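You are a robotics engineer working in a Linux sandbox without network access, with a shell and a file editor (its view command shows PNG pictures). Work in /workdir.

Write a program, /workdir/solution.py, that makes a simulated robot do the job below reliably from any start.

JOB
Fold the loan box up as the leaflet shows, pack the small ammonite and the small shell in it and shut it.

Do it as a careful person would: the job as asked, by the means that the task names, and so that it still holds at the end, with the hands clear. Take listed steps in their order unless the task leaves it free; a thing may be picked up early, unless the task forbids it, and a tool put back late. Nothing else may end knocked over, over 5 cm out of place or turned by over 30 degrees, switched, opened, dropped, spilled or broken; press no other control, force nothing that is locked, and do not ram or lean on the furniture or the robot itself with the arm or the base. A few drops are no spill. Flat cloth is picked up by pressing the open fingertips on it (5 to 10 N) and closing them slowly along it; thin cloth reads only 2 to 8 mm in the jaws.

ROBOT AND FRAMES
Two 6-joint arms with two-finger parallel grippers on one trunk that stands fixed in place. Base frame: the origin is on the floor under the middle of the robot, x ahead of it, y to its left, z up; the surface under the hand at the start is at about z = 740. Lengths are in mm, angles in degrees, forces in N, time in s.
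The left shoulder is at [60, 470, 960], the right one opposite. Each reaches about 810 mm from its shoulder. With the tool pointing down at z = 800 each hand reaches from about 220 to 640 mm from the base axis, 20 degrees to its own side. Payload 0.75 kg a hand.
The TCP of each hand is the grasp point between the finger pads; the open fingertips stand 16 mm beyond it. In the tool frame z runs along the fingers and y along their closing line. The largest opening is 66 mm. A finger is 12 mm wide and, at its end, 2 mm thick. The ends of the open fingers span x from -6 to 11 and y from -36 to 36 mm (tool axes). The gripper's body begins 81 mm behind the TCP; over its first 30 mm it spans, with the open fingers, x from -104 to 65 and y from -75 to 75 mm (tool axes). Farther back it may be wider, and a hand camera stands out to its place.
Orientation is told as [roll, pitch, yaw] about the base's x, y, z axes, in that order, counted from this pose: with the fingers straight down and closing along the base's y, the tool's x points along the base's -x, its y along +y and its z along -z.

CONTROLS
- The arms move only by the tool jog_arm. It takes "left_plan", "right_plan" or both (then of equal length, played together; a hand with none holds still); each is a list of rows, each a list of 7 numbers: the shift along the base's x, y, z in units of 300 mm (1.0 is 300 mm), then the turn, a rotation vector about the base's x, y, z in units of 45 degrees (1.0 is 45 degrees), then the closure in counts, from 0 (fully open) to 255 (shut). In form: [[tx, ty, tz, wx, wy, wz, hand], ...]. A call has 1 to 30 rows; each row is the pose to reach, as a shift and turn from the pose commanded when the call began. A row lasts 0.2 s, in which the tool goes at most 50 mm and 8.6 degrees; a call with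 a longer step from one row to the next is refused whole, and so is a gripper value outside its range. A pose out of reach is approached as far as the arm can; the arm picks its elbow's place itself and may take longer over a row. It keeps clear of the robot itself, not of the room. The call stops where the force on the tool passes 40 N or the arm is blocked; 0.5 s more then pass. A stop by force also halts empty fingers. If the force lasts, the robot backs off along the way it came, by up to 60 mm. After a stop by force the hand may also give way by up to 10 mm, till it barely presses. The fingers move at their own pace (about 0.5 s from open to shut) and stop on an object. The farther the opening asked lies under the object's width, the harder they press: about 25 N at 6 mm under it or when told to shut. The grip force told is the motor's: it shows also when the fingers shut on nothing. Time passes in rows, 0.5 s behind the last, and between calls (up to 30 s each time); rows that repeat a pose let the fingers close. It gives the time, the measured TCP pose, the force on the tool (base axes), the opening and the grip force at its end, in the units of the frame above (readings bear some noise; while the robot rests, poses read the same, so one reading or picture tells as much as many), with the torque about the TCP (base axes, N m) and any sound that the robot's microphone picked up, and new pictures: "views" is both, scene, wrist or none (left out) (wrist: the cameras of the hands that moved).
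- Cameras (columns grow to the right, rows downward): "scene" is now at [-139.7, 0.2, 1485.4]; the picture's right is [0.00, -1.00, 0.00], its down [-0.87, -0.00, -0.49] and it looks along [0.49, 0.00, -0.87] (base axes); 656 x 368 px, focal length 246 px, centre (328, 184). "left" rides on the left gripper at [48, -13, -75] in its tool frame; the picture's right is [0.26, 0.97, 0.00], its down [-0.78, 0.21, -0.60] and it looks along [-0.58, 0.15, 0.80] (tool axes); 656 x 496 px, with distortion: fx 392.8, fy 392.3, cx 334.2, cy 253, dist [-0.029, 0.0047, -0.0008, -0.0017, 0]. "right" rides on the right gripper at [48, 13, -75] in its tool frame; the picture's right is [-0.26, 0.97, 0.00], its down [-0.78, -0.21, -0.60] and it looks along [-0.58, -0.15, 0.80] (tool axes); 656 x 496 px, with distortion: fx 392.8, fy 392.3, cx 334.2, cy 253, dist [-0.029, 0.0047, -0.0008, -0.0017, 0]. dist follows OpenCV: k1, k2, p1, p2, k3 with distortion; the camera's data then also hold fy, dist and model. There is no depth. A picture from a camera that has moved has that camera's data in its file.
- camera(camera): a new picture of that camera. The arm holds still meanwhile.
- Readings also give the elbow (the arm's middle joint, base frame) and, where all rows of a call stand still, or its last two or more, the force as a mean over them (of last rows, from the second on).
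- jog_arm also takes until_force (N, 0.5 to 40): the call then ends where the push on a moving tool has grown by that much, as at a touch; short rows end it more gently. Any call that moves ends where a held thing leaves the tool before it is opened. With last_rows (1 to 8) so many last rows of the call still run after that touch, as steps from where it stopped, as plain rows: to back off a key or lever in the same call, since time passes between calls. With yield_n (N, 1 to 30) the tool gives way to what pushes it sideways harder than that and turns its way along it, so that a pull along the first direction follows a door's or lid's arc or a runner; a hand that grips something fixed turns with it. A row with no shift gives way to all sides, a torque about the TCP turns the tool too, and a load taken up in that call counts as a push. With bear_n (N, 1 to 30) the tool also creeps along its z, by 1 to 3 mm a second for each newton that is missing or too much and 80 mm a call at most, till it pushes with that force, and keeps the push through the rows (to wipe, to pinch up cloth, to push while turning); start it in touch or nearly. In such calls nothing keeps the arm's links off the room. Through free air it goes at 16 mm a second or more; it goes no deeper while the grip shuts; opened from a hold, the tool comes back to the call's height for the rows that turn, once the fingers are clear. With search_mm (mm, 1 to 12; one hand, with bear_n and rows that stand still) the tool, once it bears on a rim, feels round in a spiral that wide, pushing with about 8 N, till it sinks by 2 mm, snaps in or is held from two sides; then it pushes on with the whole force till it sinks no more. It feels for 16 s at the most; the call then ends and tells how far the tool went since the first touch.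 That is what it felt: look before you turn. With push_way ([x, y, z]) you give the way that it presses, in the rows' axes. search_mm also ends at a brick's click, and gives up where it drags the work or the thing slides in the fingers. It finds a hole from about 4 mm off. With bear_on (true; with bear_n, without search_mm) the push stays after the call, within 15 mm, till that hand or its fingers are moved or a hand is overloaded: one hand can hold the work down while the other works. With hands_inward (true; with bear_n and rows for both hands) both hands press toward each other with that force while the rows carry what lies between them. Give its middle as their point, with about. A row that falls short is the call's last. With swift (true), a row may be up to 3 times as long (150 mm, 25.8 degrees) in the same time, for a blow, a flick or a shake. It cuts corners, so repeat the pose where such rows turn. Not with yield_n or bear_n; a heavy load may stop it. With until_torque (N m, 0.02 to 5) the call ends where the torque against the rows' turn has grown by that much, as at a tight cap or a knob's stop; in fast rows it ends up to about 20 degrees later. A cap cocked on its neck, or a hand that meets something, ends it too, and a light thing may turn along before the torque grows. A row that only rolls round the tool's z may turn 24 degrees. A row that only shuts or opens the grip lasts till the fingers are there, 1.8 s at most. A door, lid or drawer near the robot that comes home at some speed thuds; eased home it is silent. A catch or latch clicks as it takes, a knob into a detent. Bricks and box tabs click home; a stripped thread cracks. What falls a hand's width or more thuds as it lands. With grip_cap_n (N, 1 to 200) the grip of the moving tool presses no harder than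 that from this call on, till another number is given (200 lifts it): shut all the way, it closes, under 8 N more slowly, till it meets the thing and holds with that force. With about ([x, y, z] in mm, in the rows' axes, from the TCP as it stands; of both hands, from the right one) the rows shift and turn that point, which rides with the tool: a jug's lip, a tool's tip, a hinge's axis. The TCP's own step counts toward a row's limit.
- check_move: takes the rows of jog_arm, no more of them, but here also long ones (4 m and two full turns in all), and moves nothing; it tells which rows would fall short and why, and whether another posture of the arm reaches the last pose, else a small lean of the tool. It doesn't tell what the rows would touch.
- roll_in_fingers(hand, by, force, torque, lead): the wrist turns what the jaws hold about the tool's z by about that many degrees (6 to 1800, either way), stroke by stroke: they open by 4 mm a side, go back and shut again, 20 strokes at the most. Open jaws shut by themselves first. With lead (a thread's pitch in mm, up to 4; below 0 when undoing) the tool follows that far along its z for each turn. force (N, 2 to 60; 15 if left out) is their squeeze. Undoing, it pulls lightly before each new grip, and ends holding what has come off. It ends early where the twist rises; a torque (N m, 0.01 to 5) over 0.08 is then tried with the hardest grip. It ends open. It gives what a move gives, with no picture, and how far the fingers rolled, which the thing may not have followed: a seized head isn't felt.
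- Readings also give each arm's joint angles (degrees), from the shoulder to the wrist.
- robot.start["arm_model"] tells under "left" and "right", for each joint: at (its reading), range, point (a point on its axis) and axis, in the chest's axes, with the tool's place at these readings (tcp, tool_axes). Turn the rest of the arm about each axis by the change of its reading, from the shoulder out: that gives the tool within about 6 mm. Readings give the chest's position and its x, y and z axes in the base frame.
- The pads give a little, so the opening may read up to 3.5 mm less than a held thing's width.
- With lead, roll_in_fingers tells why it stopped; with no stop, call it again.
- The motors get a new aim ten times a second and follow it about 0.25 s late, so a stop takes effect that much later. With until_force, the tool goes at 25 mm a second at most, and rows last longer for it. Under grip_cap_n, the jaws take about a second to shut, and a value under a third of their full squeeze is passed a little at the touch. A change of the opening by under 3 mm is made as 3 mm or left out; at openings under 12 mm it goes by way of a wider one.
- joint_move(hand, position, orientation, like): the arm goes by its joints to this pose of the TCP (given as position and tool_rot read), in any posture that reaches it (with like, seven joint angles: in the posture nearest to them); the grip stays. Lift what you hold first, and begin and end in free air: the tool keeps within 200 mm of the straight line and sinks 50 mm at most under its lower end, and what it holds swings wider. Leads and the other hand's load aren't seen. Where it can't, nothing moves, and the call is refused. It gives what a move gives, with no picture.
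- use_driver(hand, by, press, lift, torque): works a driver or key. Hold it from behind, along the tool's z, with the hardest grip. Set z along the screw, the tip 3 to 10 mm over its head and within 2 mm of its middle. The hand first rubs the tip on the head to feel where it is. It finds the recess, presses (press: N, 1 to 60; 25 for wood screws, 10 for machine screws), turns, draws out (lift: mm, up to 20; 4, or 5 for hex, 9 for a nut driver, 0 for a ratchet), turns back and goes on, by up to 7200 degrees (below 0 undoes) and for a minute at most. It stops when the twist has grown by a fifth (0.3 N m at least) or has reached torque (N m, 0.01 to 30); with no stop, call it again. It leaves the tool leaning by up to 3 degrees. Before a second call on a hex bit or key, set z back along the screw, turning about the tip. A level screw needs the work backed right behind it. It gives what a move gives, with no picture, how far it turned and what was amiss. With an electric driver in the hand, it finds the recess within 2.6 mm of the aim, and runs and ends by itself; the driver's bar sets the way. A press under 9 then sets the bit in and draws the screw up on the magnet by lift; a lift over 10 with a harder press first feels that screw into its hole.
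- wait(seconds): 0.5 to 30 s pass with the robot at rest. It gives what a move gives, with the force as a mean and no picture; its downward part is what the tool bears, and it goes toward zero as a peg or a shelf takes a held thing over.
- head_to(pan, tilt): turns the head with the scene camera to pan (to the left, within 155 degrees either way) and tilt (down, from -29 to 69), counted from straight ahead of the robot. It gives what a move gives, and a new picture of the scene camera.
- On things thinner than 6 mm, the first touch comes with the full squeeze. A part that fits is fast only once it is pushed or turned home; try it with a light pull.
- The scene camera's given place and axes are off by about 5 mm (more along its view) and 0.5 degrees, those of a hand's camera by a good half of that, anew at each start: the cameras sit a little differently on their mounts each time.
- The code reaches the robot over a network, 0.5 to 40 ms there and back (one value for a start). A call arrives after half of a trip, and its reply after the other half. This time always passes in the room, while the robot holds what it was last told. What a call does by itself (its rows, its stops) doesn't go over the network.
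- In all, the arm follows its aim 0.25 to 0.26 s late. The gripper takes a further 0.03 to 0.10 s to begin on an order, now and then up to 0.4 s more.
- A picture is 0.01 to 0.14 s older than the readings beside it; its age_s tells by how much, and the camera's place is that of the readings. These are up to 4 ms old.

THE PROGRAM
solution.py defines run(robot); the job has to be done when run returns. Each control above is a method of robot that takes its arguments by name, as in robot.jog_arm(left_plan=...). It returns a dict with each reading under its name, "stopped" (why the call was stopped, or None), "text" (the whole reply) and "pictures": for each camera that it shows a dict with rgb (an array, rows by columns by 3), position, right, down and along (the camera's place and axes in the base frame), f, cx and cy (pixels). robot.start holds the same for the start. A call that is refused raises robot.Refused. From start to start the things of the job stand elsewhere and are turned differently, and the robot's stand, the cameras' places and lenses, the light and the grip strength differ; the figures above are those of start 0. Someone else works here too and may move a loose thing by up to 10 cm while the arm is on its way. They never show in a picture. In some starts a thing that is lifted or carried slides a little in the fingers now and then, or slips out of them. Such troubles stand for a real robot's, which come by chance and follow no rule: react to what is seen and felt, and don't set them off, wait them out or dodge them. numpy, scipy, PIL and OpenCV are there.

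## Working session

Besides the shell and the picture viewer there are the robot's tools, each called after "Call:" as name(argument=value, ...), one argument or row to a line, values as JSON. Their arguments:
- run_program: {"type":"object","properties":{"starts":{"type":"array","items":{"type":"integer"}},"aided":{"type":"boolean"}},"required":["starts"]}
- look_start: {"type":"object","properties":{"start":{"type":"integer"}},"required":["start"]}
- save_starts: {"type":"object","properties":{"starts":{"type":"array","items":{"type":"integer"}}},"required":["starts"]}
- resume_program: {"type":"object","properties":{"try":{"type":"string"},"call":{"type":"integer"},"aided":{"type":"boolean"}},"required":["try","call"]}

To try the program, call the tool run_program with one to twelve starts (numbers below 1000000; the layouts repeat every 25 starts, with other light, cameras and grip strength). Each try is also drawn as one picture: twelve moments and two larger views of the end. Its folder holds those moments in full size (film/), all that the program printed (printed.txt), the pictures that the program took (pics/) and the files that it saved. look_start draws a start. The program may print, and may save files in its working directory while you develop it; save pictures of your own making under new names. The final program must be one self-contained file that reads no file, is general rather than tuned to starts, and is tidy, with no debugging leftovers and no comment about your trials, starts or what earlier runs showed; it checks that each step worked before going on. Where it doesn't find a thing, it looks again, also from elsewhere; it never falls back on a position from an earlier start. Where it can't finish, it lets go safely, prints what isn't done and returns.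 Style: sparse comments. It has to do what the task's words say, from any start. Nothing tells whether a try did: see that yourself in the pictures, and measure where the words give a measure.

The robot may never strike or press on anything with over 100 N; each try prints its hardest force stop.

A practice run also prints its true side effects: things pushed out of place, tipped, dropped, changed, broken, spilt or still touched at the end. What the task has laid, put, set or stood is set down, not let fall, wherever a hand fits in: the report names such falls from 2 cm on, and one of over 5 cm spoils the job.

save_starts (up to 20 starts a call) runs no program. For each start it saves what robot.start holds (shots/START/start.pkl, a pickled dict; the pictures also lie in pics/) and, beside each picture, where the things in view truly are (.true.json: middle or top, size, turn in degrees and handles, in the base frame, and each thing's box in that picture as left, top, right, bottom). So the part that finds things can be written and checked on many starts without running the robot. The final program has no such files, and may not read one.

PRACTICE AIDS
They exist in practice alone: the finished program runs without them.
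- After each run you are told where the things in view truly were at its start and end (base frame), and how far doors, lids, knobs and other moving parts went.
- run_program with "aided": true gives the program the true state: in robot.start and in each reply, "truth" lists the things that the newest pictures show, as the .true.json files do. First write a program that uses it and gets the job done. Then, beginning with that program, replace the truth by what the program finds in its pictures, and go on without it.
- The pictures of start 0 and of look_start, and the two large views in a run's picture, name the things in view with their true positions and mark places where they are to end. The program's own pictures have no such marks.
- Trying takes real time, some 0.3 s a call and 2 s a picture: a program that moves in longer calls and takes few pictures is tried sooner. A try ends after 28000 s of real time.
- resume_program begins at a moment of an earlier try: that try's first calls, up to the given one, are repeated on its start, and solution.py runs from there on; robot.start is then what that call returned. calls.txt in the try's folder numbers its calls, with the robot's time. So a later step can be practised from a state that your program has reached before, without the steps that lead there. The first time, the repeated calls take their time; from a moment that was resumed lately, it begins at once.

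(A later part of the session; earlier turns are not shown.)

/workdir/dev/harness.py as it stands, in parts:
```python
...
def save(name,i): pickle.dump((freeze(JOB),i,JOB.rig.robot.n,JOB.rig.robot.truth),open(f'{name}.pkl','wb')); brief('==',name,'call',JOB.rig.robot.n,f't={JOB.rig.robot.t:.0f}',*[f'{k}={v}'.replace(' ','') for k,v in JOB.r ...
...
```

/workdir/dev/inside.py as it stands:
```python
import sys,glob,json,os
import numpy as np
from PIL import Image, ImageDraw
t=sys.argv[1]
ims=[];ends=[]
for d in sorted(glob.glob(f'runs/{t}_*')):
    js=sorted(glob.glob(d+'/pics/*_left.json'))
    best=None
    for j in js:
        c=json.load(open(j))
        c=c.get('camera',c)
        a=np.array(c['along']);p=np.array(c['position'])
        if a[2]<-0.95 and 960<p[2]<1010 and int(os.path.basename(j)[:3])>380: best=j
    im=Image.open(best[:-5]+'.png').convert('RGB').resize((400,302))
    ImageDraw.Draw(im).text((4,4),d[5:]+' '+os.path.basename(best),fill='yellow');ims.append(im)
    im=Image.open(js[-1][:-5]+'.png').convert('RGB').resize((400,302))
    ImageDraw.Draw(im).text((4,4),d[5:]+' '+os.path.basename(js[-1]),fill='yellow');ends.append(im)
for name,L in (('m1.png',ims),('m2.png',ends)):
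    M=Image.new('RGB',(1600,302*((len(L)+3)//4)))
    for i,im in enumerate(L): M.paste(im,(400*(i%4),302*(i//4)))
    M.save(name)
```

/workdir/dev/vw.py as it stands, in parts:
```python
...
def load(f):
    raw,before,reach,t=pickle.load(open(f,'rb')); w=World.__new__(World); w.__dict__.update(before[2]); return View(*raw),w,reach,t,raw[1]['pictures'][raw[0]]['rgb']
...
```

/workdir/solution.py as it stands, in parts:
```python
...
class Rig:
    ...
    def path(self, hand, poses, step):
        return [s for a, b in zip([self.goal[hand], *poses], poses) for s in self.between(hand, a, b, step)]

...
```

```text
truly, at the start (base frame, mm): loan box middle [353.0, -214.0, 741.0], turned 37.0 degrees; small ammonite middle [370.0, 270.0, 751.0], turned -174.0 degrees; loan box inside top [352.0, -213.0, 743.0], turned 37.0 degrees; small shell middle [322.0, 154.0, 751.0], turned -172.0 degrees; loan box right lid wing middle [319.0, -9.0, 741.0], turned to 0.0 degrees (shut 90.0, open 0.0); loan box lid flap middle [194.0, -1.0, 741.0], turned to 0.0 degrees (shut 90.0, open 0.0); loan box right back ear middle [383.0, -76.0, 741.0], turned to 0.0 degrees (shut 90.0, open 0.0); loan box lid middle [244.0, -68.0, 741.0], turned to -0.0 degrees (shut 90.0, open 0.0); loan box back wall middle [297.0, -139.0, 741.0], turned to -0.0 degrees (shut 90.0, open 0.0); loan box left back ear middle [213.0, -203.0, 741.0], turned to 0.0 degrees (shut 90.0, open 0.0); loan box left side middle [268.0, -278.0, 741.0], turned to -0.0 degrees (shut 90.0, open 0.0); loan box right side middle [438.0, -151.0, 741.0], turned to -0.0 degrees (shut 90.0, open 0.0); loan box front wall middle [409.0, -290.0, 741.0], turned to -0.0 degrees (shut 90.0, open 0.0); loan box left front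 ear middle [325.0, -354.0, 741.0], turned to -0.0 degrees (shut 90.0, open 0.0); loan box wall top middle [426.0, -312.0, 741.0], turned to -0.0 degrees (shut 90.0, open 0.0); loan box right front ear middle [495.0, -227.0, 741.0], turned to -0.0 degrees (shut 90.0, open 0.0)
truly, at the end (base frame, mm): loan box middle [361.0, 110.0, 741.0], turned -179.0 degrees; girdle plate middle [370.0, 678.0, 801.0], turned 0.0 degrees; loan box wall top middle [361.0, 176.0, 791.0], turned to 88.6 degrees (shut 90.0, open 0.0); loan box right front ear middle [308.0, 175.0, 766.0], turned to 89.6 degrees (shut 90.0, open 0.0); loan box front wall middle [361.0, 179.0, 766.0], turned to 89.4 degrees (shut 90.0, open 0.0); loan box inner wall middle [361.0, 172.0, 767.0], turned to 90.6 degrees (shut 90.0, open 0.0); loan box lid flap middle [361.0, 167.0, 770.0], turned to 87.0 degrees (shut 90.0, open 0.0); girdle plate middle [370.0, 723.0, 801.0], turned 0.0 degrees; girdle holder middle [370.0, 700.0, 750.0], turned -90.0 degrees; loan box lid middle [361.0, 102.0, 790.0], turned to 92.6 degrees (shut 90.0, open 0.0); loan box right side middle [279.0, 109.0, 766.0], turned to 89.2 degrees (shut 90.0, open 0.0); loan box right lid wing middle [285.0, 105.0, 772.0], turned to 91.0 degrees (shut 90.0, open 0.0); loan box left side middle [443.0, 110.0, 766.0], turned to 89.2 degrees (shut 90.0, open 0.0); skull middle [215.0, 752.0, 752.0], turned -90.0 degrees; loan box right back ear middle [308.0, 43.0, 766.0], turned to 89.4 degrees (shut 90.0, open 0.0); loan box back wall middle [362.0, 39.0, 766.0], turned to 87.4 degrees (shut 90.0, open 0.0)
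truly, parts that move: loan box right lid wing turns from 90 (shut) to 0 (open) degrees: 0 at the start, 0 to 156.5 on the way, 91 at the end; loan box lid flap turns from 90 (shut) to 0 (open) degrees: 0 at the start, 0 to 95.4 on the way, 87 at the end; loan box right back ear turns from 90 (shut) to 0 (open) degrees: 0 at the start, -14.3 to 149.4 on the way, 89.4 at the end; loan box lid turns from 90 (shut) to 0 (open) degrees: -0 at the start, -0.2 to 92.6 on the way, 92.6 at the end; loan box back wall turns from 90 (shut) to 0 (open) degrees: -0 at the start, -2.5 to 90.5 on the way, 87.4 at the end; loan box left back ear turns from 90 (shut) to 0 (open) degrees: 0 at the start, -5 to 147.4 on the way, 89.4 at the end; loan box left side turns from 90 (shut) to 0 (open) degrees: -0 at the start, -0 to 137 on the way, 89.2 at the end; loan box right side turns from 90 (shut) to 0 (open) degrees: -0 at the start, -0 to 141.4 on the way, 89.2 at the end

start 126: the program ran to its end; ended at 1143 s after 503 calls; force stops 0; side effects: none; picture: runs/083_start126/film.png
truly, at the start (base frame, mm): loan box middle [360.0, -92.0, 741.0], turned -170.0 degrees; small ammonite middle [420.0, 243.0, 751.0], turned -99.0 degrees; loan box inside top [360.0, -94.0, 743.0], turned -170.0 degrees; small shell middle [359.0, 117.0, 751.0], turned 174.0 degrees; loan box back wall middle [376.0, -184.0, 741.0], turned to -0.0 degrees (shut 90.0, open 0.0); loan box left back ear middle [480.0, -165.0, 741.0], turned to 0.0 degrees (shut 90.0, open 0.0); loan box left side middle [464.0, -73.0, 741.0], turned to -0.0 degrees (shut 90.0, open 0.0); loan box lid middle [391.0, -271.0, 741.0], turned to 0.0 degrees (shut 90.0, open 0.0); loan box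 right back ear middle [271.0, -202.0, 741.0], turned to 0.0 degrees (shut 90.0, open 0.0); loan box right side middle [255.0, -110.0, 741.0], turned to -0.0 degrees (shut 90.0, open 0.0); loan box left lid wing middle [486.0, -258.0, 741.0], turned to 0.0 degrees (shut 90.0, open 0.0); loan box front wall middle [343.0, 1.0, 741.0], turned to -0.0 degrees (shut 90.0, open 0.0); loan box right lid wing middle [298.0, -291.0, 741.0], turned to 0.0 degrees (shut 90.0, open 0.0); loan box left front ear middle [448.0, 20.0, 741.0], turned to -0.0 degrees (shut 90.0, open 0.0); loan box wall top middle [339.0, 28.0, 741.0], turned to -0.0 degrees (shut 90.0, open 0.0); loan box right front ear middle [239.0, -17.0, 741.0], turned to -0.0 degrees (shut 90.0, open 0.0)
truly, at the end (base frame, mm): loan box middle [340.0, 109.0, 741.0], turned -180.0 degrees; loan box wall top middle [340.0, 175.0, 791.0], turned to 87.6 degrees (shut 90.0, open 0.0); loan box front wall middle [340.0, 178.0, 766.0], turned to 89.4 degrees (shut 90.0, open 0.0); girdle plate middle [420.0, 678.0, 801.0], turned 0.0 degrees; loan box inner wall middle [340.0, 171.0, 767.0], turned to 91.5 degrees (shut 90.0, open 0.0); loan box lid flap middle [340.0, 167.0, 770.0], turned to 87.0 degrees (shut 90.0, open 0.0); loan box left front ear middle [392.0, 175.0, 766.0], turned to 89.6 degrees (shut 90.0, open 0.0); girdle plate middle [420.0, 723.0, 801.0], turned 0.0 degrees; girdle holder middle [420.0, 700.0, 750.0], turned -90.0 degrees; loan box lid middle [340.0, 102.0, 790.0], turned to 92.6 degrees (shut 90.0, open 0.0); loan box right side middle [258.0, 109.0, 766.0], turned to 89.2 degrees (shut 90.0, open 0.0); loan box right lid wing middle [263.0, 105.0, 772.0], turned to 88.6 degrees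 (shut 90.0, open 0.0); skull middle [265.0, 752.0, 752.0], turned -90.0 degrees; loan box left lid wing middle [415.0, 105.0, 772.0], turned to 95.1 degrees (shut 90.0, open 0.0); loan box left side middle [422.0, 109.0, 766.0], turned to 89.2 degrees (shut 90.0, open 0.0); loan box back wall middle [340.0, 39.0, 766.0], turned to 87.4 degrees (shut 90.0, open 0.0)
truly, parts that move: loan box back wall turns from 90 (shut) to 0 (open) degrees: -0 at the start, -1.8 to 90.5 on the way, 87.4 at the end; loan box left back ear turns from 90 (shut) to 0 (open) degrees: 0 at the start, -5.3 to 146.4 on the way, 89.4 at the end; loan box left side turns from 90 (shut) to 0 (open) degrees: -0 at the start, -0 to 137.1 on the way, 89.2 at the end; loan box lid turns from 90 (shut) to 0 (open) degrees: 0 at the start, 0 to 92.6 on the way, 92.6 at the end; loan box right back ear turns from 90 (shut) to 0 (open) degrees: 0 at the start, -17.7 to 149.4 on the way, 89.4 at the end; loan box right side turns from 90 (shut) to 0 (open) degrees: -0 at the start, -0 to 142.5 on the way, 89.2 at the end; loan box left lid wing turns from 90 (shut) to 0 (open) degrees: 0 at the start, 0 to 164 on the way, 95.1 at the end; loan box front wall turns from 90 (shut) to 0 (open) degrees: -0 at the start, -1.7 to 90.8 on the way, 89.4 at the end

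start 127: the program ran to its end; ended at 1128 s after 526 calls; force stops 0; side effects: none; picture: runs/083_start127/film.png
truly, at the start (base frame, mm): loan box middle [461.0, -87.0, 741.0], turned 144.0 degrees; small ammonite middle [480.0, 168.0, 751.0], turned -65.0 degrees; loan box inside top [460.0, -89.0, 743.0], turned 144.0 degrees; small shell middle [332.0, 170.0, 751.0], turned 50.0 degrees; loan box right front ear middle [431.0, 52.0, 741.0], turned to -0.0 degrees (shut 90.0, open 0.0); loan box right side middle [375.0, -25.0, 741.0], turned to -0.0 degrees (shut 90.0, open 0.0); loan box right lid wing middle [275.0, -181.0, 741.0], turned to 0.0 degrees (shut 90.0, open 0.0); loan box right back ear middle [320.0, -101.0, 741.0], turned to 0.0 degrees (shut 90.0, open 0.0); loan box lid middle [354.0, -235.0, 741.0], turned to -0.0 degrees (shut 90.0, open 0.0); loan box back wall middle [406.0, -163.0, 741.0], turned to -0.0 degrees (shut 90.0, open 0.0); loan box lid flap middle [304.0, -303.0, 741.0], turned to 0.0 degrees (shut 90.0, open 0.0); loan box left lid wing middle [429.0, -293.0, 741.0], turned to 0.0 degrees (shut 90.0, open 0.0); loan box front wall middle [516.0, -11.0, 741.0], turned to -0.0 degrees (shut 90.0, open 0.0); loan box wall top middle [532.0, 11.0, 741.0], turned to -0.0 degrees (shut 90.0, open 0.0); loan box inner wall middle [548.0, 33.0, 741.0], turned to 0.0 degrees (shut 90.0, open 0.0); loan box left back ear middle [492.0, -225.0, 741.0], turned to 0.0 degrees (shut 90.0, open 0.0)
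truly, at the end (base frame, mm): loan box middle [358.0, 111.0, 741.0], turned 179.0 degrees; loan box wall top middle [359.0, 177.0, 791.0], turned to 88.2 degrees (shut 90.0, open 0.0); loan box right front ear middle [307.0, 178.0, 766.0], turned to 89.6 degrees (shut 90.0, open 0.0); loan box front wall middle [359.0, 180.0, 766.0], turned to 89.4 degrees (shut 90.0, open 0.0); loan box inner wall middle [359.0, 173.0, 767.0], turned to 91.0 degrees (shut 90.0, open 0.0); loan box lid flap middle [359.0, 168.0, 770.0], turned to 86.9 degrees (shut 90.0, open 0.0); girdle plate middle [420.0, 728.0, 801.0], turned 0.0 degrees; loan box lid middle [358.0, 104.0, 790.0], turned to 92.7 degrees (shut 90.0, open 0.0); loan box right side middle [276.0, 112.0, 766.0], turned to 89.3 degrees (shut 90.0, open 0.0); loan box right lid wing middle [282.0, 108.0, 772.0], turned to 92.1 degrees (shut 90.0, open 0.0); girdle plate middle [420.0, 773.0, 801.0], turned 0.0 degrees; loan box left side middle [440.0, 109.0, 766.0], turned to 89.3 degrees (shut 90.0, open 0.0); girdle holder middle [420.0, 750.0, 750.0], turned -90.0 degrees; skull middle [265.0, 802.0, 752.0], turned -90.0 degrees; loan box right back ear middle [303.0, 46.0, 766.0], turned to 89.4 degrees (shut 90.0, open 0.0); loan box back wall middle [357.0, 41.0, 766.0], turned to 87.4 degrees (shut 90.0, open 0.0)
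truly, parts that move: loan box right front ear turns from 90 (shut) to 0 (open) degrees: -0 at the start, -12.8 to 149.7 on the way, 89.6 at the end; loan box right side turns from 90 (shut) to 0 (open) degrees: -0 at the start, -0 to 140.7 on the way, 89.3 at the end; loan box right lid wing turns from 90 (shut) to 0 (open) degrees: 0 at the start, 0 to 158.1 on the way, 92.1 at the end; loan box right back ear turns from 90 (shut) to 0 (open) degrees: 0 at the start, -12.8 to 149.7 on the way, 89.4 at the end; loan box lid turns from 90 (shut) to 0 (open) degrees: -0 at the start, -0.3 to 92.7 on the way, 92.7 at the end; loan box back wall turns from 90 (shut) to 0 (open) degrees: -0 at the start, -2.5 to 90.5 on the way, 87.4 at the end; loan box lid flap turns from 90 (shut) to 0 (open) degrees: 0 at the start, 0 to 100.1 on the way, 86.9 at the end; loan box left lid wing turns from 90 (shut) to 0 (open) degrees: 0 at the start, 0 to 161.8 on the way, 94.1 at the end

start 129: the program ran to its end; ended at 1133 s after 486 calls; force stops 0; side effects: none; picture: runs/083_start129/film.png
truly, at the start (base frame, mm): loan box middle [440.0, -142.0, 741.0], turned 144.0 degrees; small ammonite middle [320.0, 226.0, 751.0], turned -29.0 degrees; loan box inside top [439.0, -143.0, 743.0], turned 144.0 degrees; small shell middle [393.0, 120.0, 751.0], turned -149.0 degrees; loan box back wall middle [384.0, -217.0, 741.0], turned to -0.0 degrees (shut 90.0, open 0.0); loan box left back ear middle [470.0, -279.0, 741.0], turned to 0.0 degrees (shut 90.0, open 0.0); loan box lid middle [332.0, -288.0, 741.0], turned to -0.0 degrees (shut 90.0, open 0.0); loan box right back ear middle [299.0, -153.0, 741.0], turned to 0.0 degrees (shut 90.0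, open 0.0); loan box left side middle [525.0, -205.0, 741.0], turned to -0.0 degrees (shut 90.0, open 0.0); loan box left lid wing middle [407.0, -347.0, 741.0], turned to 0.0 degrees (shut 90.0, open 0.0); loan box right side middle [355.0, -78.0, 741.0], turned to -0.0 degrees (shut 90.0, open 0.0); loan box right lid wing middle [253.0, -234.0, 741.0], turned to 0.0 degrees (shut 90.0, open 0.0); loan box front wall middle [496.0, -66.0, 741.0], turned to -0.0 degrees (shut 90.0, open 0.0); loan box lid flap middle [282.0, -356.0, 741.0], turned to 0.0 degrees (shut 90.0, open 0.0); loan box left front ear middle [582.0, -128.0, 741.0], turned to -0.0 degrees (shut 90.0, open 0.0); loan box wall top middle [512.0, -44.0, 741.0], turned to -0.0 degrees (shut 90.0, open 0.0)
truly, at the end (base frame, mm): loan box middle [349.0, 105.0, 741.0], turned -180.0 degrees; loan box wall top middle [348.0, 172.0, 791.0], turned to 88.6 degrees (shut 90.0, open 0.0); loan box front wall middle [348.0, 175.0, 766.0], turned to 89.4 degrees (shut 90.0, open 0.0); loan box right front ear middle [296.0, 171.0, 766.0], turned to 89.6 degrees (shut 90.0, open 0.0); loan box inner wall middle [348.0, 168.0, 766.0], turned to 90.5 degrees (shut 90.0, open 0.0); loan box lid flap middle [348.0, 163.0, 770.0], turned to 86.9 degrees (shut 90.0, open 0.0); girdle plate middle [470.0, 678.0, 801.0], turned 0.0 degrees; loan box lid middle [349.0, 98.0, 790.0], turned to 92.8 degrees (shut 90.0, open 0.0); loan box right side middle [267.0, 105.0, 766.0], turned to 89.3 degrees (shut 90.0, open 0.0); loan box right lid wing middle [273.0, 101.0, 772.0], turned to 92.9 degrees (shut 90.0, open 0.0); girdle plate middle [470.0, 723.0, 801.0], turned 0.0 degrees; girdle holder middle [470.0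, 700.0, 750.0], turned -90.0 degrees; loan box left lid wing middle [425.0, 102.0, 772.0], turned to 93.4 degrees (shut 90.0, open 0.0); loan box left side middle [430.0, 106.0, 766.0], turned to 89.3 degrees (shut 90.0, open 0.0); skull middle [315.0, 752.0, 752.0], turned -90.0 degrees; loan box right back ear middle [295.0, 39.0, 766.0], turned to 89.4 degrees (shut 90.0, open 0.0)
truly, parts that move: loan box back wall turns from 90 (shut) to 0 (open) degrees: -0 at the start, -2.6 to 90.5 on the way, 87.4 at the end; loan box left back ear turns from 90 (shut) to 0 (open) degrees: 0 at the start, -4.7 to 146.4 on the way, 89.4 at the end; loan box lid turns from 90 (shut) to 0 (open) degrees: -0 at the start, -0.2 to 92.8 on the way, 92.8 at the end; loan box right back ear turns from 90 (shut) to 0 (open) degrees: 0 at the start, -15.9 to 150.2 on the way, 89.4 at the end; loan box left side turns from 90 (shut) to 0 (open) degrees: -0 at the start, -0 to 136.8 on the way, 89.3 at the end; loan box left lid wing turns from 90 (shut) to 0 (open) degrees: 0 at the start, 0 to 160.3 on the way, 93.4 at the end; loan box right side turns from 90 (shut) to 0 (open) degrees: -0 at the start, -0 to 141.8 on the way, 89.3 at the end; loan box right lid wing turns from 90 (shut) to 0 (open) degrees: 0 at the start, 0 to 159.8 on the way, 92.9 at the end

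start 130: the program ran to its end; ended at 1094 s after 484 calls; force stops 0; side effects: none; picture: runs/083_start130/film.png
truly, at the start (base frame, mm): loan box middle [426.0, -197.0, 741.0], turned 149.0 degrees; small ammonite middle [410.0, 97.0, 751.0], turned 84.0 degrees; loan box inside top [425.0, -198.0, 743.0], turned 149.0 degrees; small shell middle [279.0, -17.0, 751.0], turned 37.0 degrees; loan box right front ear middle [384.0, -61.0, 741.0], turned to -0.0 degrees (shut 90.0, open 0.0); loan box back wall middle [378.0, -278.0, 741.0], turned to -0.0 degrees (shut 90.0, open 0.0); loan box right back ear middle [287.0, -223.0, 741.0], turned to 0.0 degrees (shut 90.0, open 0.0); loan box right side middle [335.0, -143.0, 741.0], turned to -0.0 degrees (shut 90.0, open 0.0); loan box lid middle [333.0, -354.0, 741.0], turned to -0.0 degrees (shut 90.0, open 0.0); loan box left back ear middle [469.0, -331.0, 741.0], turned to 0.0 degrees (shut 90.0, open 0.0); loan box right lid wing middle [249.0, -307.0, 741.0], turned to 0.0 degrees (shut 90.0, open 0.0); loan box left side middle [517.0, -251.0, 741.0], turned to -0.0 degrees (shut 90.0, open 0.0); loan box front wall middle [474.0, -116.0, 741.0], turned to -0.0 degrees (shut 90.0, open 0.0); loan box inner wall middle [502.0, -69.0, 741.0], turned to 0.0 degrees (shut 90.0, open 0.0); loan box wall top middle [488.0, -93.0, 741.0], turned to -0.0 degrees (shut 90.0, open 0.0); loan box left lid wing middle [413.0, -405.0, 741.0], turned to 0.0 degrees (shut 90.0, open 0.0)
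truly, at the end (base frame, mm): loan box middle [354.0, 109.0, 741.0], turned -179.0 degrees; girdle plate middle [420.0, 578.0, 801.0], turned 0.0 degrees; girdle plate middle [420.0, 623.0, 801.0], turned 0.0 degrees; girdle holder middle [420.0, 600.0, 750.0], turned -90.0 degrees; loan box wall top middle [353.0, 175.0, 791.0], turned to 88.7 degrees (shut 90.0, open 0.0); skull middle [265.0, 652.0, 752.0], turned -90.0 degrees; loan box front wall middle [353.0, 179.0, 766.0], turned to 89.4 degrees (shut 90.0, open 0.0); loan box right front ear middle [300.0, 174.0, 766.0], turned to 89.6 degrees (shut 90.0, open 0.0); loan box inner wall middle [353.0, 172.0, 766.0], turned to 90.5 degrees (shut 90.0, open 0.0); loan box lid flap middle [353.0, 167.0, 770.0], turned to 87.0 degrees (shut 90.0, open 0.0); loan box lid middle [354.0, 102.0, 790.0], turned to 92.6 degrees (shut 90.0, open 0.0); loan box right lid wing middle [277.0, 103.0, 772.0], turned to 90.0 degrees (shut 90.0, open 0.0); loan box right side middle [273.0, 107.0, 766.0], turned to 89.2 degrees (shut 90.0, open 0.0); loan box left side middle [436.0, 111.0, 766.0], turned to 89.2 degrees (shut 90.0, open 0.0); narrow tail bone middle [260.0, 788.0, 772.0], turned 0.0 degrees; loan box back wall middle [356.0, 39.0, 766.0], turned to 87.4 degrees (shut 90.0, open 0.0)
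truly, parts that move: loan box right front ear turns from 90 (shut) to 0 (open) degrees: -0 at the start, -13.1 to 149.3 on the way, 89.6 at the end; loan box back wall turns from 90 (shut) to 0 (open) degrees: -0 at the start, -0.7 to 90.5 on the way, 87.4 at the end; loan box right back ear turns from 90 (shut) to 0 (open) degrees: 0 at the start, -13.1 to 149.5 on the way, 89.4 at the end; loan box right side turns from 90 (shut) to 0 (open) degrees: -0 at the start, -0 to 140.8 on the way, 89.2 at the end; loan box lid turns from 90 (shut) to 0 (open) degrees: -0 at the start, -0.1 to 92.6 on the way, 92.6 at the end; loan box left back ear turns from 90 (shut) to 0 (open) degrees: 0 at the start, -5.8 to 146.9 on the way, 89.4 at the end; loan box right lid wing turns from 90 (shut) to 0 (open) degrees: 0 at the start, 0 to 154.6 on the way, 90 at the end; loan box left side turns from 90 (shut) to 0 (open) degrees: -0 at the start, -0 to 137.3 on the way, 89.2 at the end

start 131: the program ran to its end; ended at 1097 s after 485 calls; force stops 0; side effects: none; picture: runs/083_start131/film.png
truly, at the start (base frame, mm): loan box middle [380.0, -123.0, 741.0], turned 174.0 degrees; small ammonite middle [440.0, 81.0, 751.0], turned 108.0 degrees; loan box inside top [380.0, -125.0, 743.0], turned 174.0 degrees; small shell middle [581.0, 100.0, 751.0], turned -70.0 degrees; loan box right front ear middle [284.0, -18.0, 741.0], turned to -0.0 degrees (shut 90.0, open 0.0); loan box right side middle [275.0, -113.0, 741.0], turned to -0.0 degrees (shut 90.0, open 0.0); loan box back wall middle [371.0, -216.0, 741.0], turned to -0.0 degrees (shut 90.0, open 0.0); loan box right back ear middle [266.0, -206.0, 741.0], turned to 0.0 degrees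 (shut 90.0, open 0.0); loan box inner wall middle [395.0, 25.0, 741.0], turned to 0.0 degrees (shut 90.0, open 0.0); loan box wall top middle [392.0, -2.0, 741.0], turned to -0.0 degrees (shut 90.0, open 0.0); loan box front wall middle [389.0, -30.0, 741.0], turned to -0.0 degrees (shut 90.0, open 0.0); loan box left side middle [486.0, -133.0, 741.0], turned to -0.0 degrees (shut 90.0, open 0.0); loan box lid middle [363.0, -305.0, 741.0], turned to -0.0 degrees (shut 90.0, open 0.0); loan box right lid wing middle [267.0, -298.0, 741.0], turned to 0.0 degrees (shut 90.0, open 0.0); loan box left back ear middle [477.0, -226.0, 741.0], turned to 0.0 degrees (shut 90.0, open 0.0); loan box left front ear middle [495.0, -39.0, 741.0], turned to -0.0 degrees (shut 90.0, open 0.0)
truly, at the end (base frame, mm): loan box middle [351.0, 109.0, 741.0], turned 179.0 degrees; loan box wall top middle [352.0, 176.0, 791.0], turned to 87.8 degrees (shut 90.0, open 0.0); girdle plate middle [470.0, 628.0, 801.0], turned 0.0 degrees; loan box right front ear middle [300.0, 176.0, 766.0], turned to 89.6 degrees (shut 90.0, open 0.0); loan box front wall middle [352.0, 179.0, 766.0], turned to 89.4 degrees (shut 90.0, open 0.0); loan box inner wall middle [352.0, 172.0, 767.0], turned to 91.4 degrees (shut 90.0, open 0.0); loan box lid flap middle [352.0, 167.0, 770.0], turned to 87.0 degrees (shut 90.0, open 0.0); girdle plate middle [470.0, 673.0, 801.0], turned 0.0 degrees; skull middle [315.0, 702.0, 752.0], turned -90.0 degrees; girdle holder middle [470.0, 650.0, 750.0], turned -90.0 degrees; loan box lid middle [351.0, 102.0, 790.0], turned to 92.6 degrees (shut 90.0, open 0.0); loan box right side middle [269.0, 111.0, 766.0], turned to 89.2 degrees (shut 90.0, open 0.0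); loan box right lid wing middle [275.0, 107.0, 772.0], turned to 91.5 degrees (shut 90.0, open 0.0); loan box left side middle [433.0, 108.0, 766.0], turned to 89.2 degrees (shut 90.0, open 0.0); loan box right back ear middle [296.0, 44.0, 766.0], turned to 89.4 degrees (shut 90.0, open 0.0); loan box back wall middle [350.0, 39.0, 766.0], turned to 87.4 degrees (shut 90.0, open 0.0)
truly, parts that move: loan box right front ear turns from 90 (shut) to 0 (open) degrees: -0 at the start, -13.3 to 150 on the way, 89.6 at the end; loan box right side turns from 90 (shut) to 0 (open) degrees: -0 at the start, -0 to 140.9 on the way, 89.2 at the end; loan box back wall turns from 90 (shut) to 0 (open) degrees: -0 at the start, -0.9 to 90.5 on the way, 87.4 at the end; loan box right back ear turns from 90 (shut) to 0 (open) degrees: 0 at the start, -13.3 to 148.9 on the way, 89.4 at the end; loan box inner wall turns from 90 (shut) to 0 (open) degrees: 0 at the start, 0 to 120.1 on the way, 91.4 at the end; loan box wall top turns from 90 (shut) to 0 (open) degrees: -0 at the start, -0.1 to 89.4 on the way, 87.8 at the end; loan box front wall turns from 90 (shut) to 0 (open) degrees: -0 at the start, -1.5 to 90.7 on the way, 89.4 at the end; loan box left side turns from 90 (shut) to 0 (open) degrees: -0 at the start, -0 to 136.5 on the way, 89.2 at the end

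start 132: the program ran to its end; ended at 1175 s after 512 calls; force stops 0; side effects: none; picture: runs/083_start132/film.png
truly, at the start (base frame, mm): loan box middle [385.0, -104.0, 741.0], turned 143.0 degrees; small ammonite middle [427.0, 163.0, 751.0], turned 103.0 degrees; loan box inside top [384.0, -105.0, 743.0], turned 143.0 degrees; small shell middle [495.0, 255.0, 751.0], turned -82.0 degrees; loan box left side middle [469.0, -168.0, 741.0], turned to -0.0 degrees (shut 90.0, open 0.0); loan box back wall middle [328.0, -179.0, 741.0], turned to -0.0 degrees (shut 90.0, open 0.0); loan box front wall middle [441.0, -29.0, 741.0], turned to -0.0 degrees (shut 90.0, open 0.0); loan box left back ear middle [413.0, -242.0, 741.0], turned to 0.0 degrees (shut 90.0, open 0.0); loan box left front ear middle [527.0, -92.0, 741.0], turned to -0.0 degrees (shut 90.0, open 0.0); loan box wall top middle [458.0, -7.0, 741.0], turned to -0.0 degrees (shut 90.0, open 0.0); loan box right side middle [300.0, -40.0, 741.0], turned to -0.0 degrees (shut 90.0, open 0.0); loan box right back ear middle [244.0, -114.0, 741.0], turned to 0.0 degrees (shut 90.0, open 0.0); loan box inner wall middle [475.0, 15.0, 741.0], turned to 0.0 degrees (shut 90.0, open 0.0); loan box right front ear middle [358.0, 36.0, 741.0], turned to -0.0 degrees (shut 90.0, open 0.0); loan box lid middle [274.0, -249.0, 741.0], turned to 0.0 degrees (shut 90.0, open 0.0); loan box left lid wing middle [349.0, -309.0, 741.0], turned to 0.0 degrees (shut 90.0, open 0.0)
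truly, at the end (base frame, mm): loan box middle [350.0, 112.0, 741.0], turned -180.0 degrees; girdle plate middle [370.0, 678.0, 801.0], turned 0.0 degrees; loan box wall top middle [349.0, 178.0, 791.0], turned to 87.7 degrees (shut 90.0, open 0.0); loan box front wall middle [349.0, 182.0, 766.0], turned to 89.4 degrees (shut 90.0, open 0.0); loan box right front ear middle [297.0, 178.0, 766.0], turned to 89.6 degrees (shut 90.0, open 0.0); loan box inner wall middle [349.0, 175.0, 767.0], turned to 91.4 degrees (shut 90.0, open 0.0); loan box lid flap middle [349.0, 170.0, 769.0], turned to 86.6 degrees (shut 90.0, open 0.0); girdle plate middle [370.0, 723.0, 801.0], turned 0.0 degrees; girdle holder middle [370.0, 700.0, 750.0], turned -90.0 degrees; loan box lid middle [350.0, 105.0, 790.0], turned to 93.0 degrees (shut 90.0, open 0.0); loan box right side middle [268.0, 112.0, 766.0], turned to 89.3 degrees (shut 90.0, open 0.0); loan box right lid wing middle [273.0, 107.0, 771.0], turned to 92.2 degrees (shut 90.0, open 0.0); loan box left side middle [432.0, 113.0, 766.0], turned to 89.3 degrees (shut 90.0, open 0.0); skull middle [215.0, 752.0, 752.0], turned -90.0 degrees; loan box right back ear middle [296.0, 46.0, 766.0], turned to 89.4 degrees (shut 90.0, open 0.0); loan box back wall middle [350.0, 42.0, 766.0], turned to 87.5 degrees (shut 90.0, open 0.0)
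truly, parts that move: loan box left side turns from 90 (shut) to 0 (open) degrees: -0 at the start, -0 to 134.9 on the way, 89.3 at the end; loan box back wall turns from 90 (shut) to 0 (open) degrees: -0 at the start, -1 to 90.5 on the way, 87.5 at the end; loan box front wall turns from 90 (shut) to 0 (open) degrees: -0 at the start, -1.9 to 90.9 on the way, 89.4 at the end; loan box left back ear turns from 90 (shut) to 0 (open) degrees: 0 at the start, -1.4 to 147 on the way, 89.4 at the end; loan box left front ear turns from 90 (shut) to 0 (open) degrees: -0 at the start, -1.4 to 148.6 on the way, 89.6 at the end; loan box wall top turns from 90 (shut) to 0 (open) degrees: -0 at the start, -0.1 to 89.4 on the way, 87.7 at the end; loan box right side turns from 90 (shut) to 0 (open) degrees: -0 at the start, -0 to 142.5 on the way, 89.3 at the end; loan box right back ear turns from 90 (shut) to 0 (open) degrees: 0 at the start, -17.6 to 149.6 on the way, 89.4 at the end

start 134: the program ran to its end; ended at 1201 s after 539 calls; force stops 0; side effects: none; picture: runs/083_start134/film.png
truly, at the start (base frame, mm): loan box middle [348.0, -144.0, 741.0], turned -156.0 degrees; small ammonite middle [455.0, 72.0, 751.0], turned -34.0 degrees; loan box inside top [348.0, -145.0, 743.0], turned -156.0 degrees; small shell middle [522.0, -41.0, 751.0], turned -1.0 degrees; loan box back wall middle [385.0, -230.0, 741.0], turned to -0.0 degrees (shut 90.0, open 0.0); loan box right back ear middle [288.0, -272.0, 741.0], turned to 0.0 degrees (shut 90.0, open 0.0); loan box lid middle [420.0, -311.0, 741.0], turned to -0.0 degrees (shut 90.0, open 0.0); loan box right side middle [250.0, -186.0, 741.0], turned to -0.0 degrees (shut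 90.0, open 0.0); loan box right lid wing middle [334.0, -352.0, 741.0], turned to 0.0 degrees (shut 90.0, open 0.0); loan box left back ear middle [482.0, -187.0, 741.0], turned to 0.0 degrees (shut 90.0, open 0.0); loan box left side middle [445.0, -101.0, 741.0], turned to -0.0 degrees (shut 90.0, open 0.0); loan box inner wall middle [288.0, -7.0, 741.0], turned to 0.0 degrees (shut 90.0, open 0.0); loan box left lid wing middle [509.0, -276.0, 741.0], turned to 0.0 degrees (shut 90.0, open 0.0); loan box front wall middle [310.0, -58.0, 741.0], turned to -0.0 degrees (shut 90.0, open 0.0); loan box wall top middle [299.0, -32.0, 741.0], turned to -0.0 degrees (shut 90.0, open 0.0); loan box lid flap middle [454.0, -388.0, 741.0], turned to 0.0 degrees (shut 90.0, open 0.0)
truly, at the end (base frame, mm): loan box middle [350.0, 110.0, 741.0], turned 179.0 degrees; girdle plate middle [420.0, 528.0, 801.0], turned 0.0 degrees; girdle plate middle [420.0, 573.0, 801.0], turned 0.0 degrees; girdle holder middle [420.0, 550.0, 750.0], turned -90.0 degrees; skull middle [265.0, 602.0, 752.0], turned -90.0 degrees; loan box wall top middle [351.0, 176.0, 791.0], turned to 87.8 degrees (shut 90.0, open 0.0); loan box right front ear middle [299.0, 177.0, 766.0], turned to 89.6 degrees (shut 90.0, open 0.0); loan box front wall middle [351.0, 179.0, 766.0], turned to 89.4 degrees (shut 90.0, open 0.0); loan box inner wall middle [351.0, 172.0, 767.0], turned to 91.4 degrees (shut 90.0, open 0.0); loan box lid flap middle [351.0, 167.0, 770.0], turned to 86.9 degrees (shut 90.0, open 0.0); narrow tail bone middle [260.0, 738.0, 772.0], turned 0.0 degrees; loan box lid middle [350.0, 102.0, 790.0], turned to 92.7 degrees (shut 90.0, open 0.0); loan box right side middle [268.0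, 111.0, 766.0], turned to 89.3 degrees (shut 90.0, open 0.0); loan box right lid wing middle [273.0, 107.0, 772.0], turned to 91.3 degrees (shut 90.0, open 0.0); loan box left side middle [432.0, 108.0, 766.0], turned to 89.3 degrees (shut 90.0, open 0.0); vertebra holder middle [260.0, 770.0, 749.0], turned -90.0 degrees
truly, parts that move: loan box back wall turns from 90 (shut) to 0 (open) degrees: -0 at the start, -2.5 to 90.5 on the way, 87.4 at the end; loan box right back ear turns from 90 (shut) to 0 (open) degrees: 0 at the start, -13.3 to 149.4 on the way, 89.4 at the end; loan box lid turns from 90 (shut) to 0 (open) degrees: -0 at the start, -0 to 92.7 on the way, 92.7 at the end; loan box right side turns from 90 (shut) to 0 (open) degrees: -0 at the start, -0 to 140.9 on the way, 89.3 at the end; loan box right lid wing turns from 90 (shut) to 0 (open) degrees: 0 at the start, 0 to 156.8 on the way, 91.3 at the end; loan box left back ear turns from 90 (shut) to 0 (open) degrees: 0 at the start, -5.2 to 146.5 on the way, 89.4 at the end; loan box left side turns from 90 (shut) to 0 (open) degrees: -0 at the start, -0 to 137 on the way, 89.3 at the end; loan box inner wall turns from 90 (shut) to 0 (open) degrees: 0 at the start, 0 to 120.1 on the way, 91.4 at the end

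start 135: the program ran to its end; ended at 1184 s after 523 calls; force stops 0; side effects: none; picture: runs/083_start135/film.png
truly, at the start (base frame, mm): loan box middle [310.0, -188.0, 741.0], turned 174.0 degrees; small ammonite middle [330.0, 113.0, 751.0], turned 116.0 degrees; loan box inside top [310.0, -190.0, 743.0], turned 174.0 degrees; small shell middle [389.0, 36.0, 751.0], turned 71.0 degrees; loan box left back ear middle [406.0, -292.0, 741.0], turned to 0.0 degrees (shut 90.0, open 0.0); loan box left lid wing middle [385.0, -382.0, 741.0], turned to 0.0 degrees (shut 90.0, open 0.0); loan box inner wall middle [326.0, -40.0, 741.0], turned to 0.0 degrees (shut 90.0, open 0.0); loan box left side middle [416.0, -199.0, 741.0], turned to -0.0 degrees (shut 90.0, open 0.0); loan box wall top middle [323.0, -67.0, 741.0], turned to -0.0 degrees (shut 90.0, open 0.0); loan box back wall middle [300.0, -281.0, 741.0], turned to -0.0 degrees (shut 90.0, open 0.0); loan box front wall middle [320.0, -95.0, 741.0], turned to -0.0 degrees (shut 90.0, open 0.0); loan box lid middle [291.0, -369.0, 741.0], turned to 0.0 degrees (shut 90.0, open 0.0); loan box left front ear middle [426.0, -105.0, 741.0], turned to -0.0 degrees (shut 90.0, open 0.0); box leaflet middle [661.0, -155.0, 873.0], turned -88.0 degrees; loan box right front ear middle [215.0, -82.0, 741.0], turned to -0.0 degrees (shut 90.0, open 0.0); loan box lid flap middle [282.0, -453.0, 741.0], turned to 0.0 degrees (shut 90.0, open 0.0)
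truly, at the end (base frame, mm): loan box middle [343.0, 108.0, 741.0], turned -179.0 degrees; girdle plate middle [370.0, 628.0, 801.0], turned 0.0 degrees; girdle plate middle [370.0, 673.0, 801.0], turned 0.0 degrees; loan box wall top middle [342.0, 174.0, 791.0], turned to 88.1 degrees (shut 90.0, open 0.0); loan box front wall middle [342.0, 177.0, 766.0], turned to 89.4 degrees (shut 90.0, open 0.0); loan box right front ear middle [289.0, 173.0, 766.0], turned to 89.6 degrees (shut 90.0, open 0.0); girdle holder middle [370.0, 650.0, 750.0], turned -90.0 degrees; loan box inner wall middle [342.0, 170.0, 767.0], turned to 91.1 degrees (shut 90.0, open 0.0); loan box lid flap middle [342.0, 165.0, 770.0], turned to 87.0 degrees (shut 90.0, open 0.0); skull middle [215.0, 702.0, 752.0], turned -90.0 degrees; loan box lid middle [343.0, 100.0, 790.0], turned to 92.7 degrees (shut 90.0, open 0.0); loan box right lid wing middle [266.0, 103.0, 772.0], turned to 92.5 degrees (shut 90.0, open 0.0); loan box right side middle [261.0, 107.0, 766.0], turned to 89.2 degrees (shut 90.0, open 0.0); loan box left side middle [424.0, 108.0, 766.0], turned to 89.2 degrees (shut 90.0, open 0.0); loan box back wall middle [343.0, 37.0, 766.0], turned to 87.4 degrees (shut 90.0, open 0.0)
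truly, parts that move: loan box left back ear turns from 90 (shut) to 0 (open) degrees: 0 at the start, -3.8 to 148.2 on the way, 89.4 at the end; loan box left lid wing turns from 90 (shut) to 0 (open) degrees: 0 at the start, 0 to 161.1 on the way, 93.8 at the end; loan box inner wall turns from 90 (shut) to 0 (open) degrees: 0 at the start, 0 to 120.1 on the way, 91.1 at the end; loan box left side turns from 90 (shut) to 0 (open) degrees: -0 at the start, -0 to 136.3 on the way, 89.2 at the end; loan box wall top turns from 90 (shut) to 0 (open) degrees: -0 at the start, -0.1 to 89.7 on the way, 88.1 at the end; loan box back wall turns from 90 (shut) to 0 (open) degrees: -0 at the start, -1.4 to 90.5 on the way, 87.4 at the end; loan box front wall turns from 90 (shut) to 0 (open) degrees: -0 at the start, -3.3 to 90.7 on the way, 89.4 at the end; loan box lid turns from 90 (shut) to 0 (open) degrees: 0 at the start, 0 to 92.7 on the way, 92.7 at the end
```

```bash
cd /workdir; python3 dev/inside.py 083; cat runs/083_*/printed.txt; cmp solution.py runs/083_start103/solution.py && echo same; python3 - <<'E'
import glob,json,os,numpy as np
for d in sorted(glob.glob('runs/083_*')):
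    seq=[]
    for j in sorted(glob.glob(d+'/pics/*.json')):
        n=int(os.path.basename(j)[:3]); c=json.load(open(j)); c=c.get('camera',c)
        a=np.array(c['along']);p=np.array(c['position'])
        if 'scene' in j and n: seq.append(f'S{n}')
        elif n>380 and 'left' in j and a[2]<-0.95 and 960<p[2]<1010: seq.append('in')
        elif n and p[2]<925 and (n>380 or seq and seq[-1][0] in 'Sp' and n>40): seq.append('p')
    print(d[5:],*seq)
E
```

```text
same
083_start103 S4 S48 S49 p S64 S514 in p S537 in p in
083_start123 S4 S49 S50 p S72 p S90 p p p S498 in p S517 in p in
083_start124 S4 S48 S49 p S414 in p S432 in p in
083_start125 S4 S50 S51 p S66 p S462 in p S479 in p in
083_start126 S4 S48 S49 p S64 p S80 p p S458 in p S475 in p in
083_start127 S4 S49 S50 p S65 p S82 S488 in p S505 in p in
083_start129 S4 p S50 S51 p S67 p S81 p S445 in p S462 in p in
083_start130 S4 S50 S51 p S66 p S80 p p S446 in p S463 in p in
083_start131 S4 S49 S50 p S66 p S80 S446 in p S464 in p in
083_start132 S3 S48 S49 p S64 S454 in p S467 in p S485 in p in
083_start134 S4 S48 S49 p S64 p S73 p S89 p S104 p p S495 S496 S497 in p S515 in p in
083_start135 S4 S50 S51 p S67 p S83 p S475 in p S495 in p in
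```

View /workdir/m1.png

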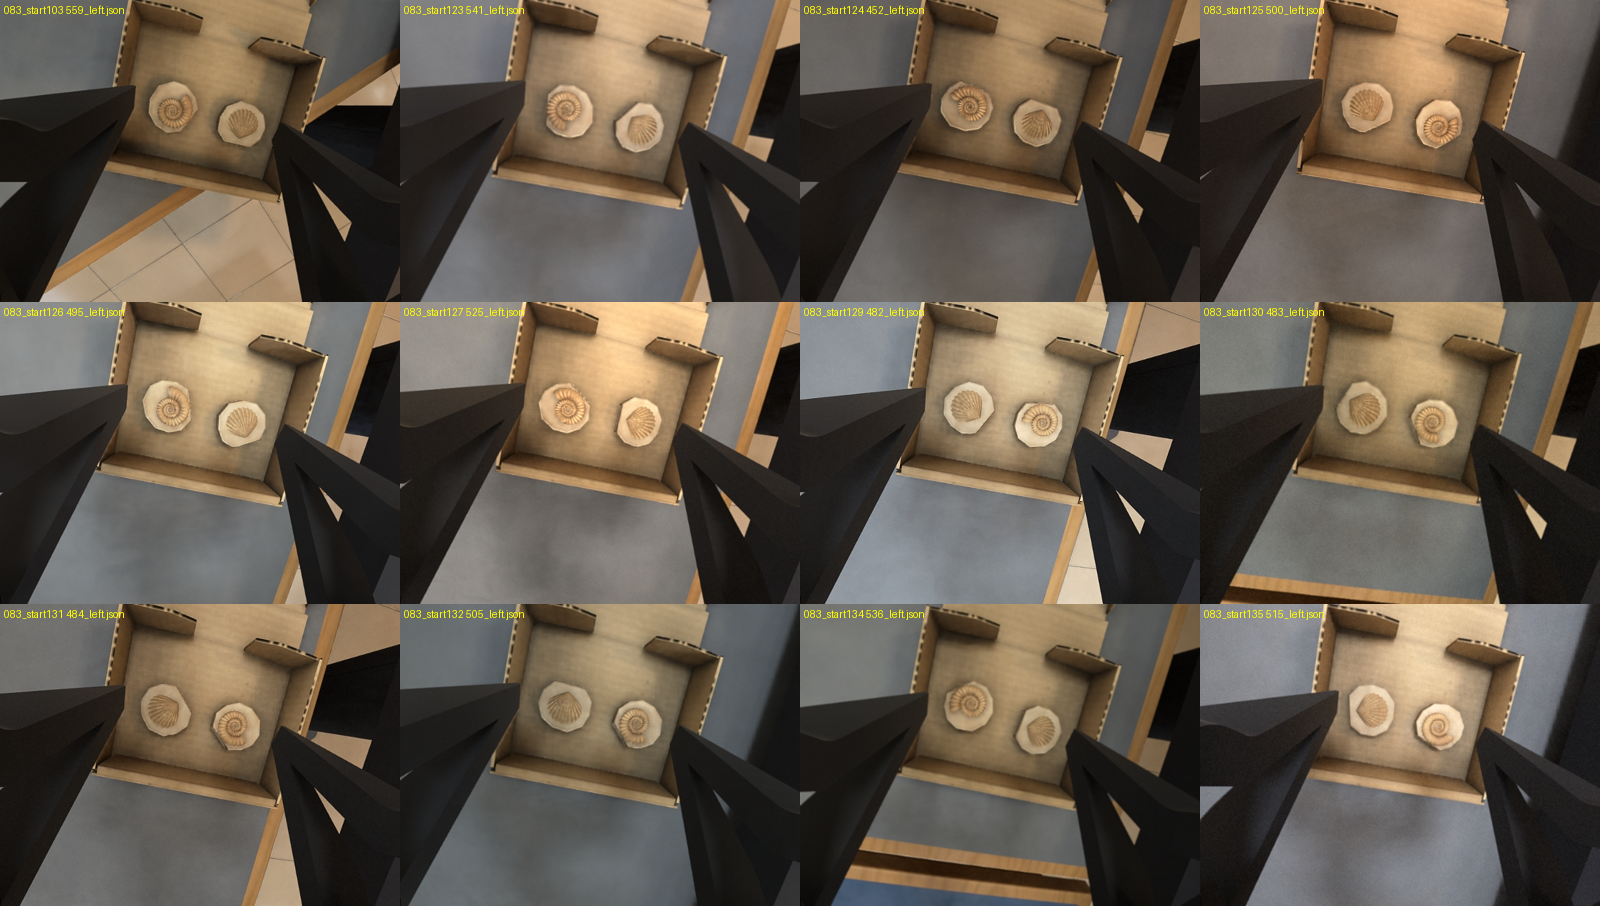

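View /workdir/m2.png

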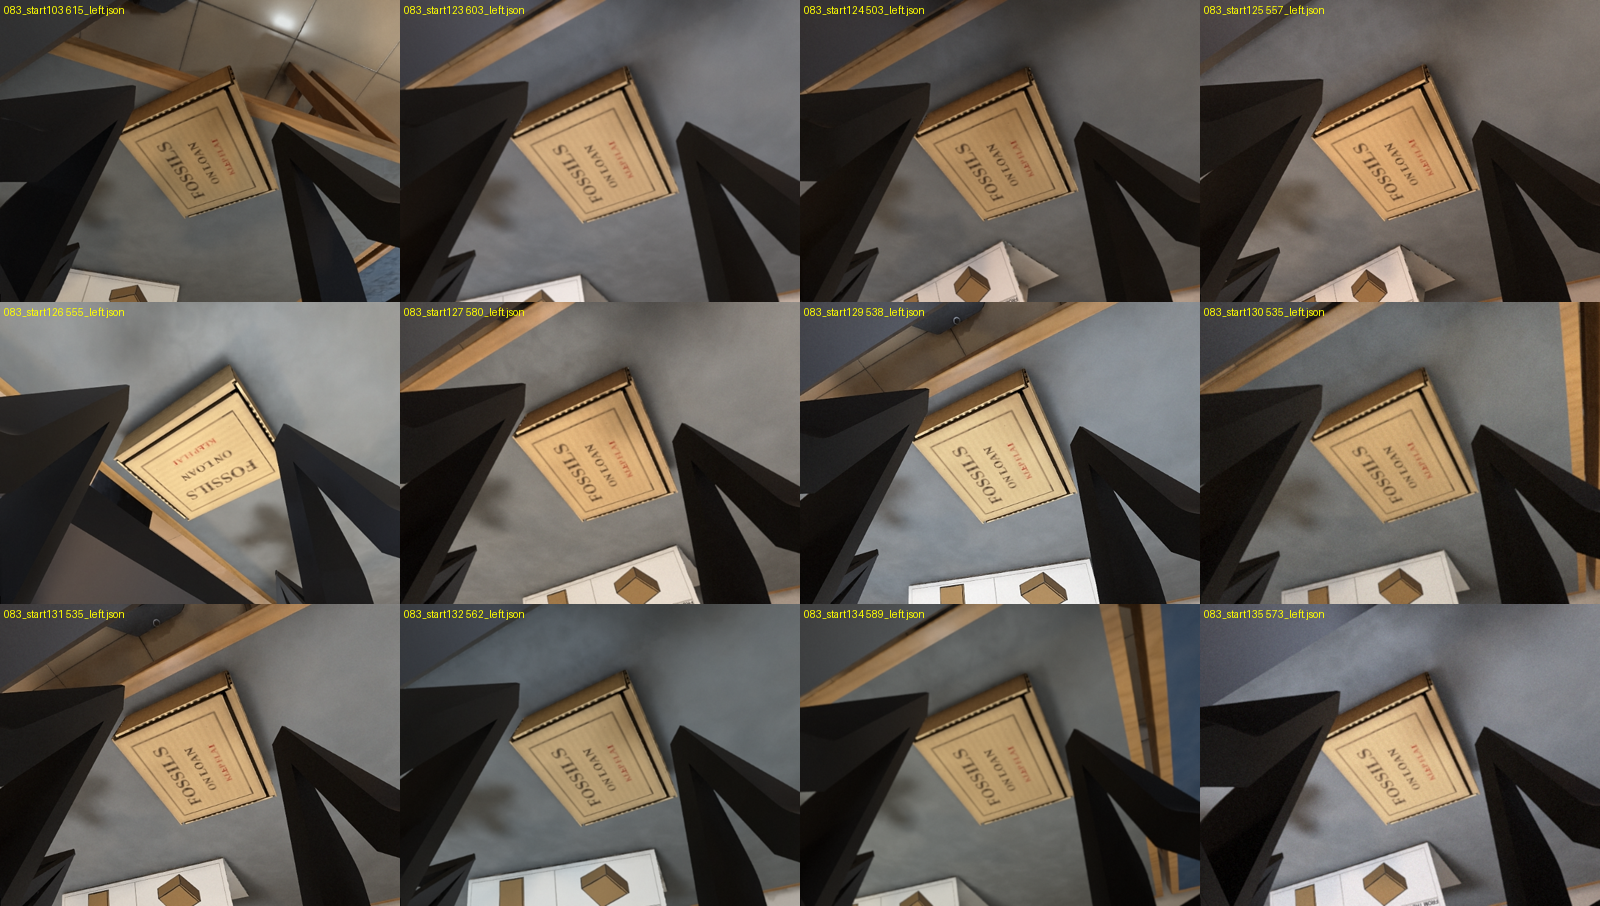

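```bash
cd /workdir; ls runs/083_start132/pics | grep png | awk -F_ '$1>=454 && $1<=476' | tr '\n' ' '; ls runs/083_start134/pics | grep png | awk -F_ '$1+0>=49 && $1+0<=90' | tr '\n' ' '; echo; for s in 132 134; do grep -n head_to runs/083_start$s/calls.txt | cut -d: -f1 | tr '\n' ' '; echo; done; awk '{printf "%d:%.1f%s ", $1, $2-p, ($4=="jog_arm"?"":substr($4,1,1)); p=$2}' runs/083_start132/calls.txt | tr ' ' '\n' | sed -n 412,450p | tr '\n' ' '; echo; awk '{printf "%d:%.1f%s ", $1, $2-p, ($4=="jog_arm"?"":substr($4,1,1)); p=$2}' runs/083_start134/calls.txt | tr ' ' '\n' | sed -n 35,75p | tr '\n' ' '
python3 - <<'E'
from PIL import Image, ImageDraw
import glob,os
M=Image.new('RGB',(1600,1000))
for r,(s,lo,hi) in enumerate(((132,459,476),(134,64,76))):
    fs=[f for f in sorted(glob.glob(f'runs/083_start{s}/pics/*.png')) if lo<=int(os.path.basename(f)[:3])<=hi]
    if s==132: fs=[glob.glob('runs/083_start132/pics/454*.png')[0]]+[f for f in fs if int(os.path.basename(f)[:3])<467][-1:]+[glob.glob('runs/083_start132/pics/467*.png')[0],fs[-1]]
    for i,f in enumerate(fs[:4]):
        im=Image.open(f).convert('RGB')
        if 'scene' in f: im=im.crop((180,90,420,270))
        im=im.resize((400,300)); ImageDraw.Draw(im).text((4,4),f[5:],fill='yellow'); M.paste(im,(400*i,300*r))
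M.paste(Image.open('runs/083_start103/film.png').crop((0,600,1280,1000)),(0,600))
M.save('m.png')
E
```

```text
454_scene.png 456_left.png 459_left.png 461_left.png 467_scene.png 469_left.png 472_left.png 475_left.png 049_scene.png 051_right.png 064_scene.png 066_left.png 073_scene.png 075_left.png 089_scene.png 
3 37 38 50 404 417 435 
3 37 38 50 58 72 85 445 446 447 465 
412:1.1 413:1.2 414:4.9 415:2.3 416:2.6 417:1.0h 418:4.5 419:0.0c 420:6.9 421:1.5 422:0.0c 423:6.9 424:1.1 425:0.1c 426:1.0 427:1.4 428:3.1 429:6.0 430:0.9 431:1.1 432:1.4 433:1.5 434:2.8 435:1.0h 436:4.5 437:0.0c 438:6.8 439:1.5 440:0.1c 441:5.8 442:0.1c 443:1.0 444:1.1 445:3.0 446:3.9 447:1.0 448:1.1 449:1.6 450:1.5 
35:0.0c 36:5.0 37:1.0h 38:1.0h 39:3.3 40:0.0c 41:1.0 42:1.4 43:2.5 44:4.0 45:0.9 46:1.2 47:1.5 48:1.5 49:4.0 50:1.0h 51:3.3 52:0.0c 53:1.0 54:1.2 55:3.9 56:2.3 57:3.2 58:1.0h 59:3.0 60:0.1c 61:1.0 62:0.7 63:1.2 64:2.5 65:1.9 66:0.9 67:0.8 68:1.1 69:1.5 70:1.5 71:3.0 72:1.0h 73:3.0 74:0.0c 75:1.0 
```

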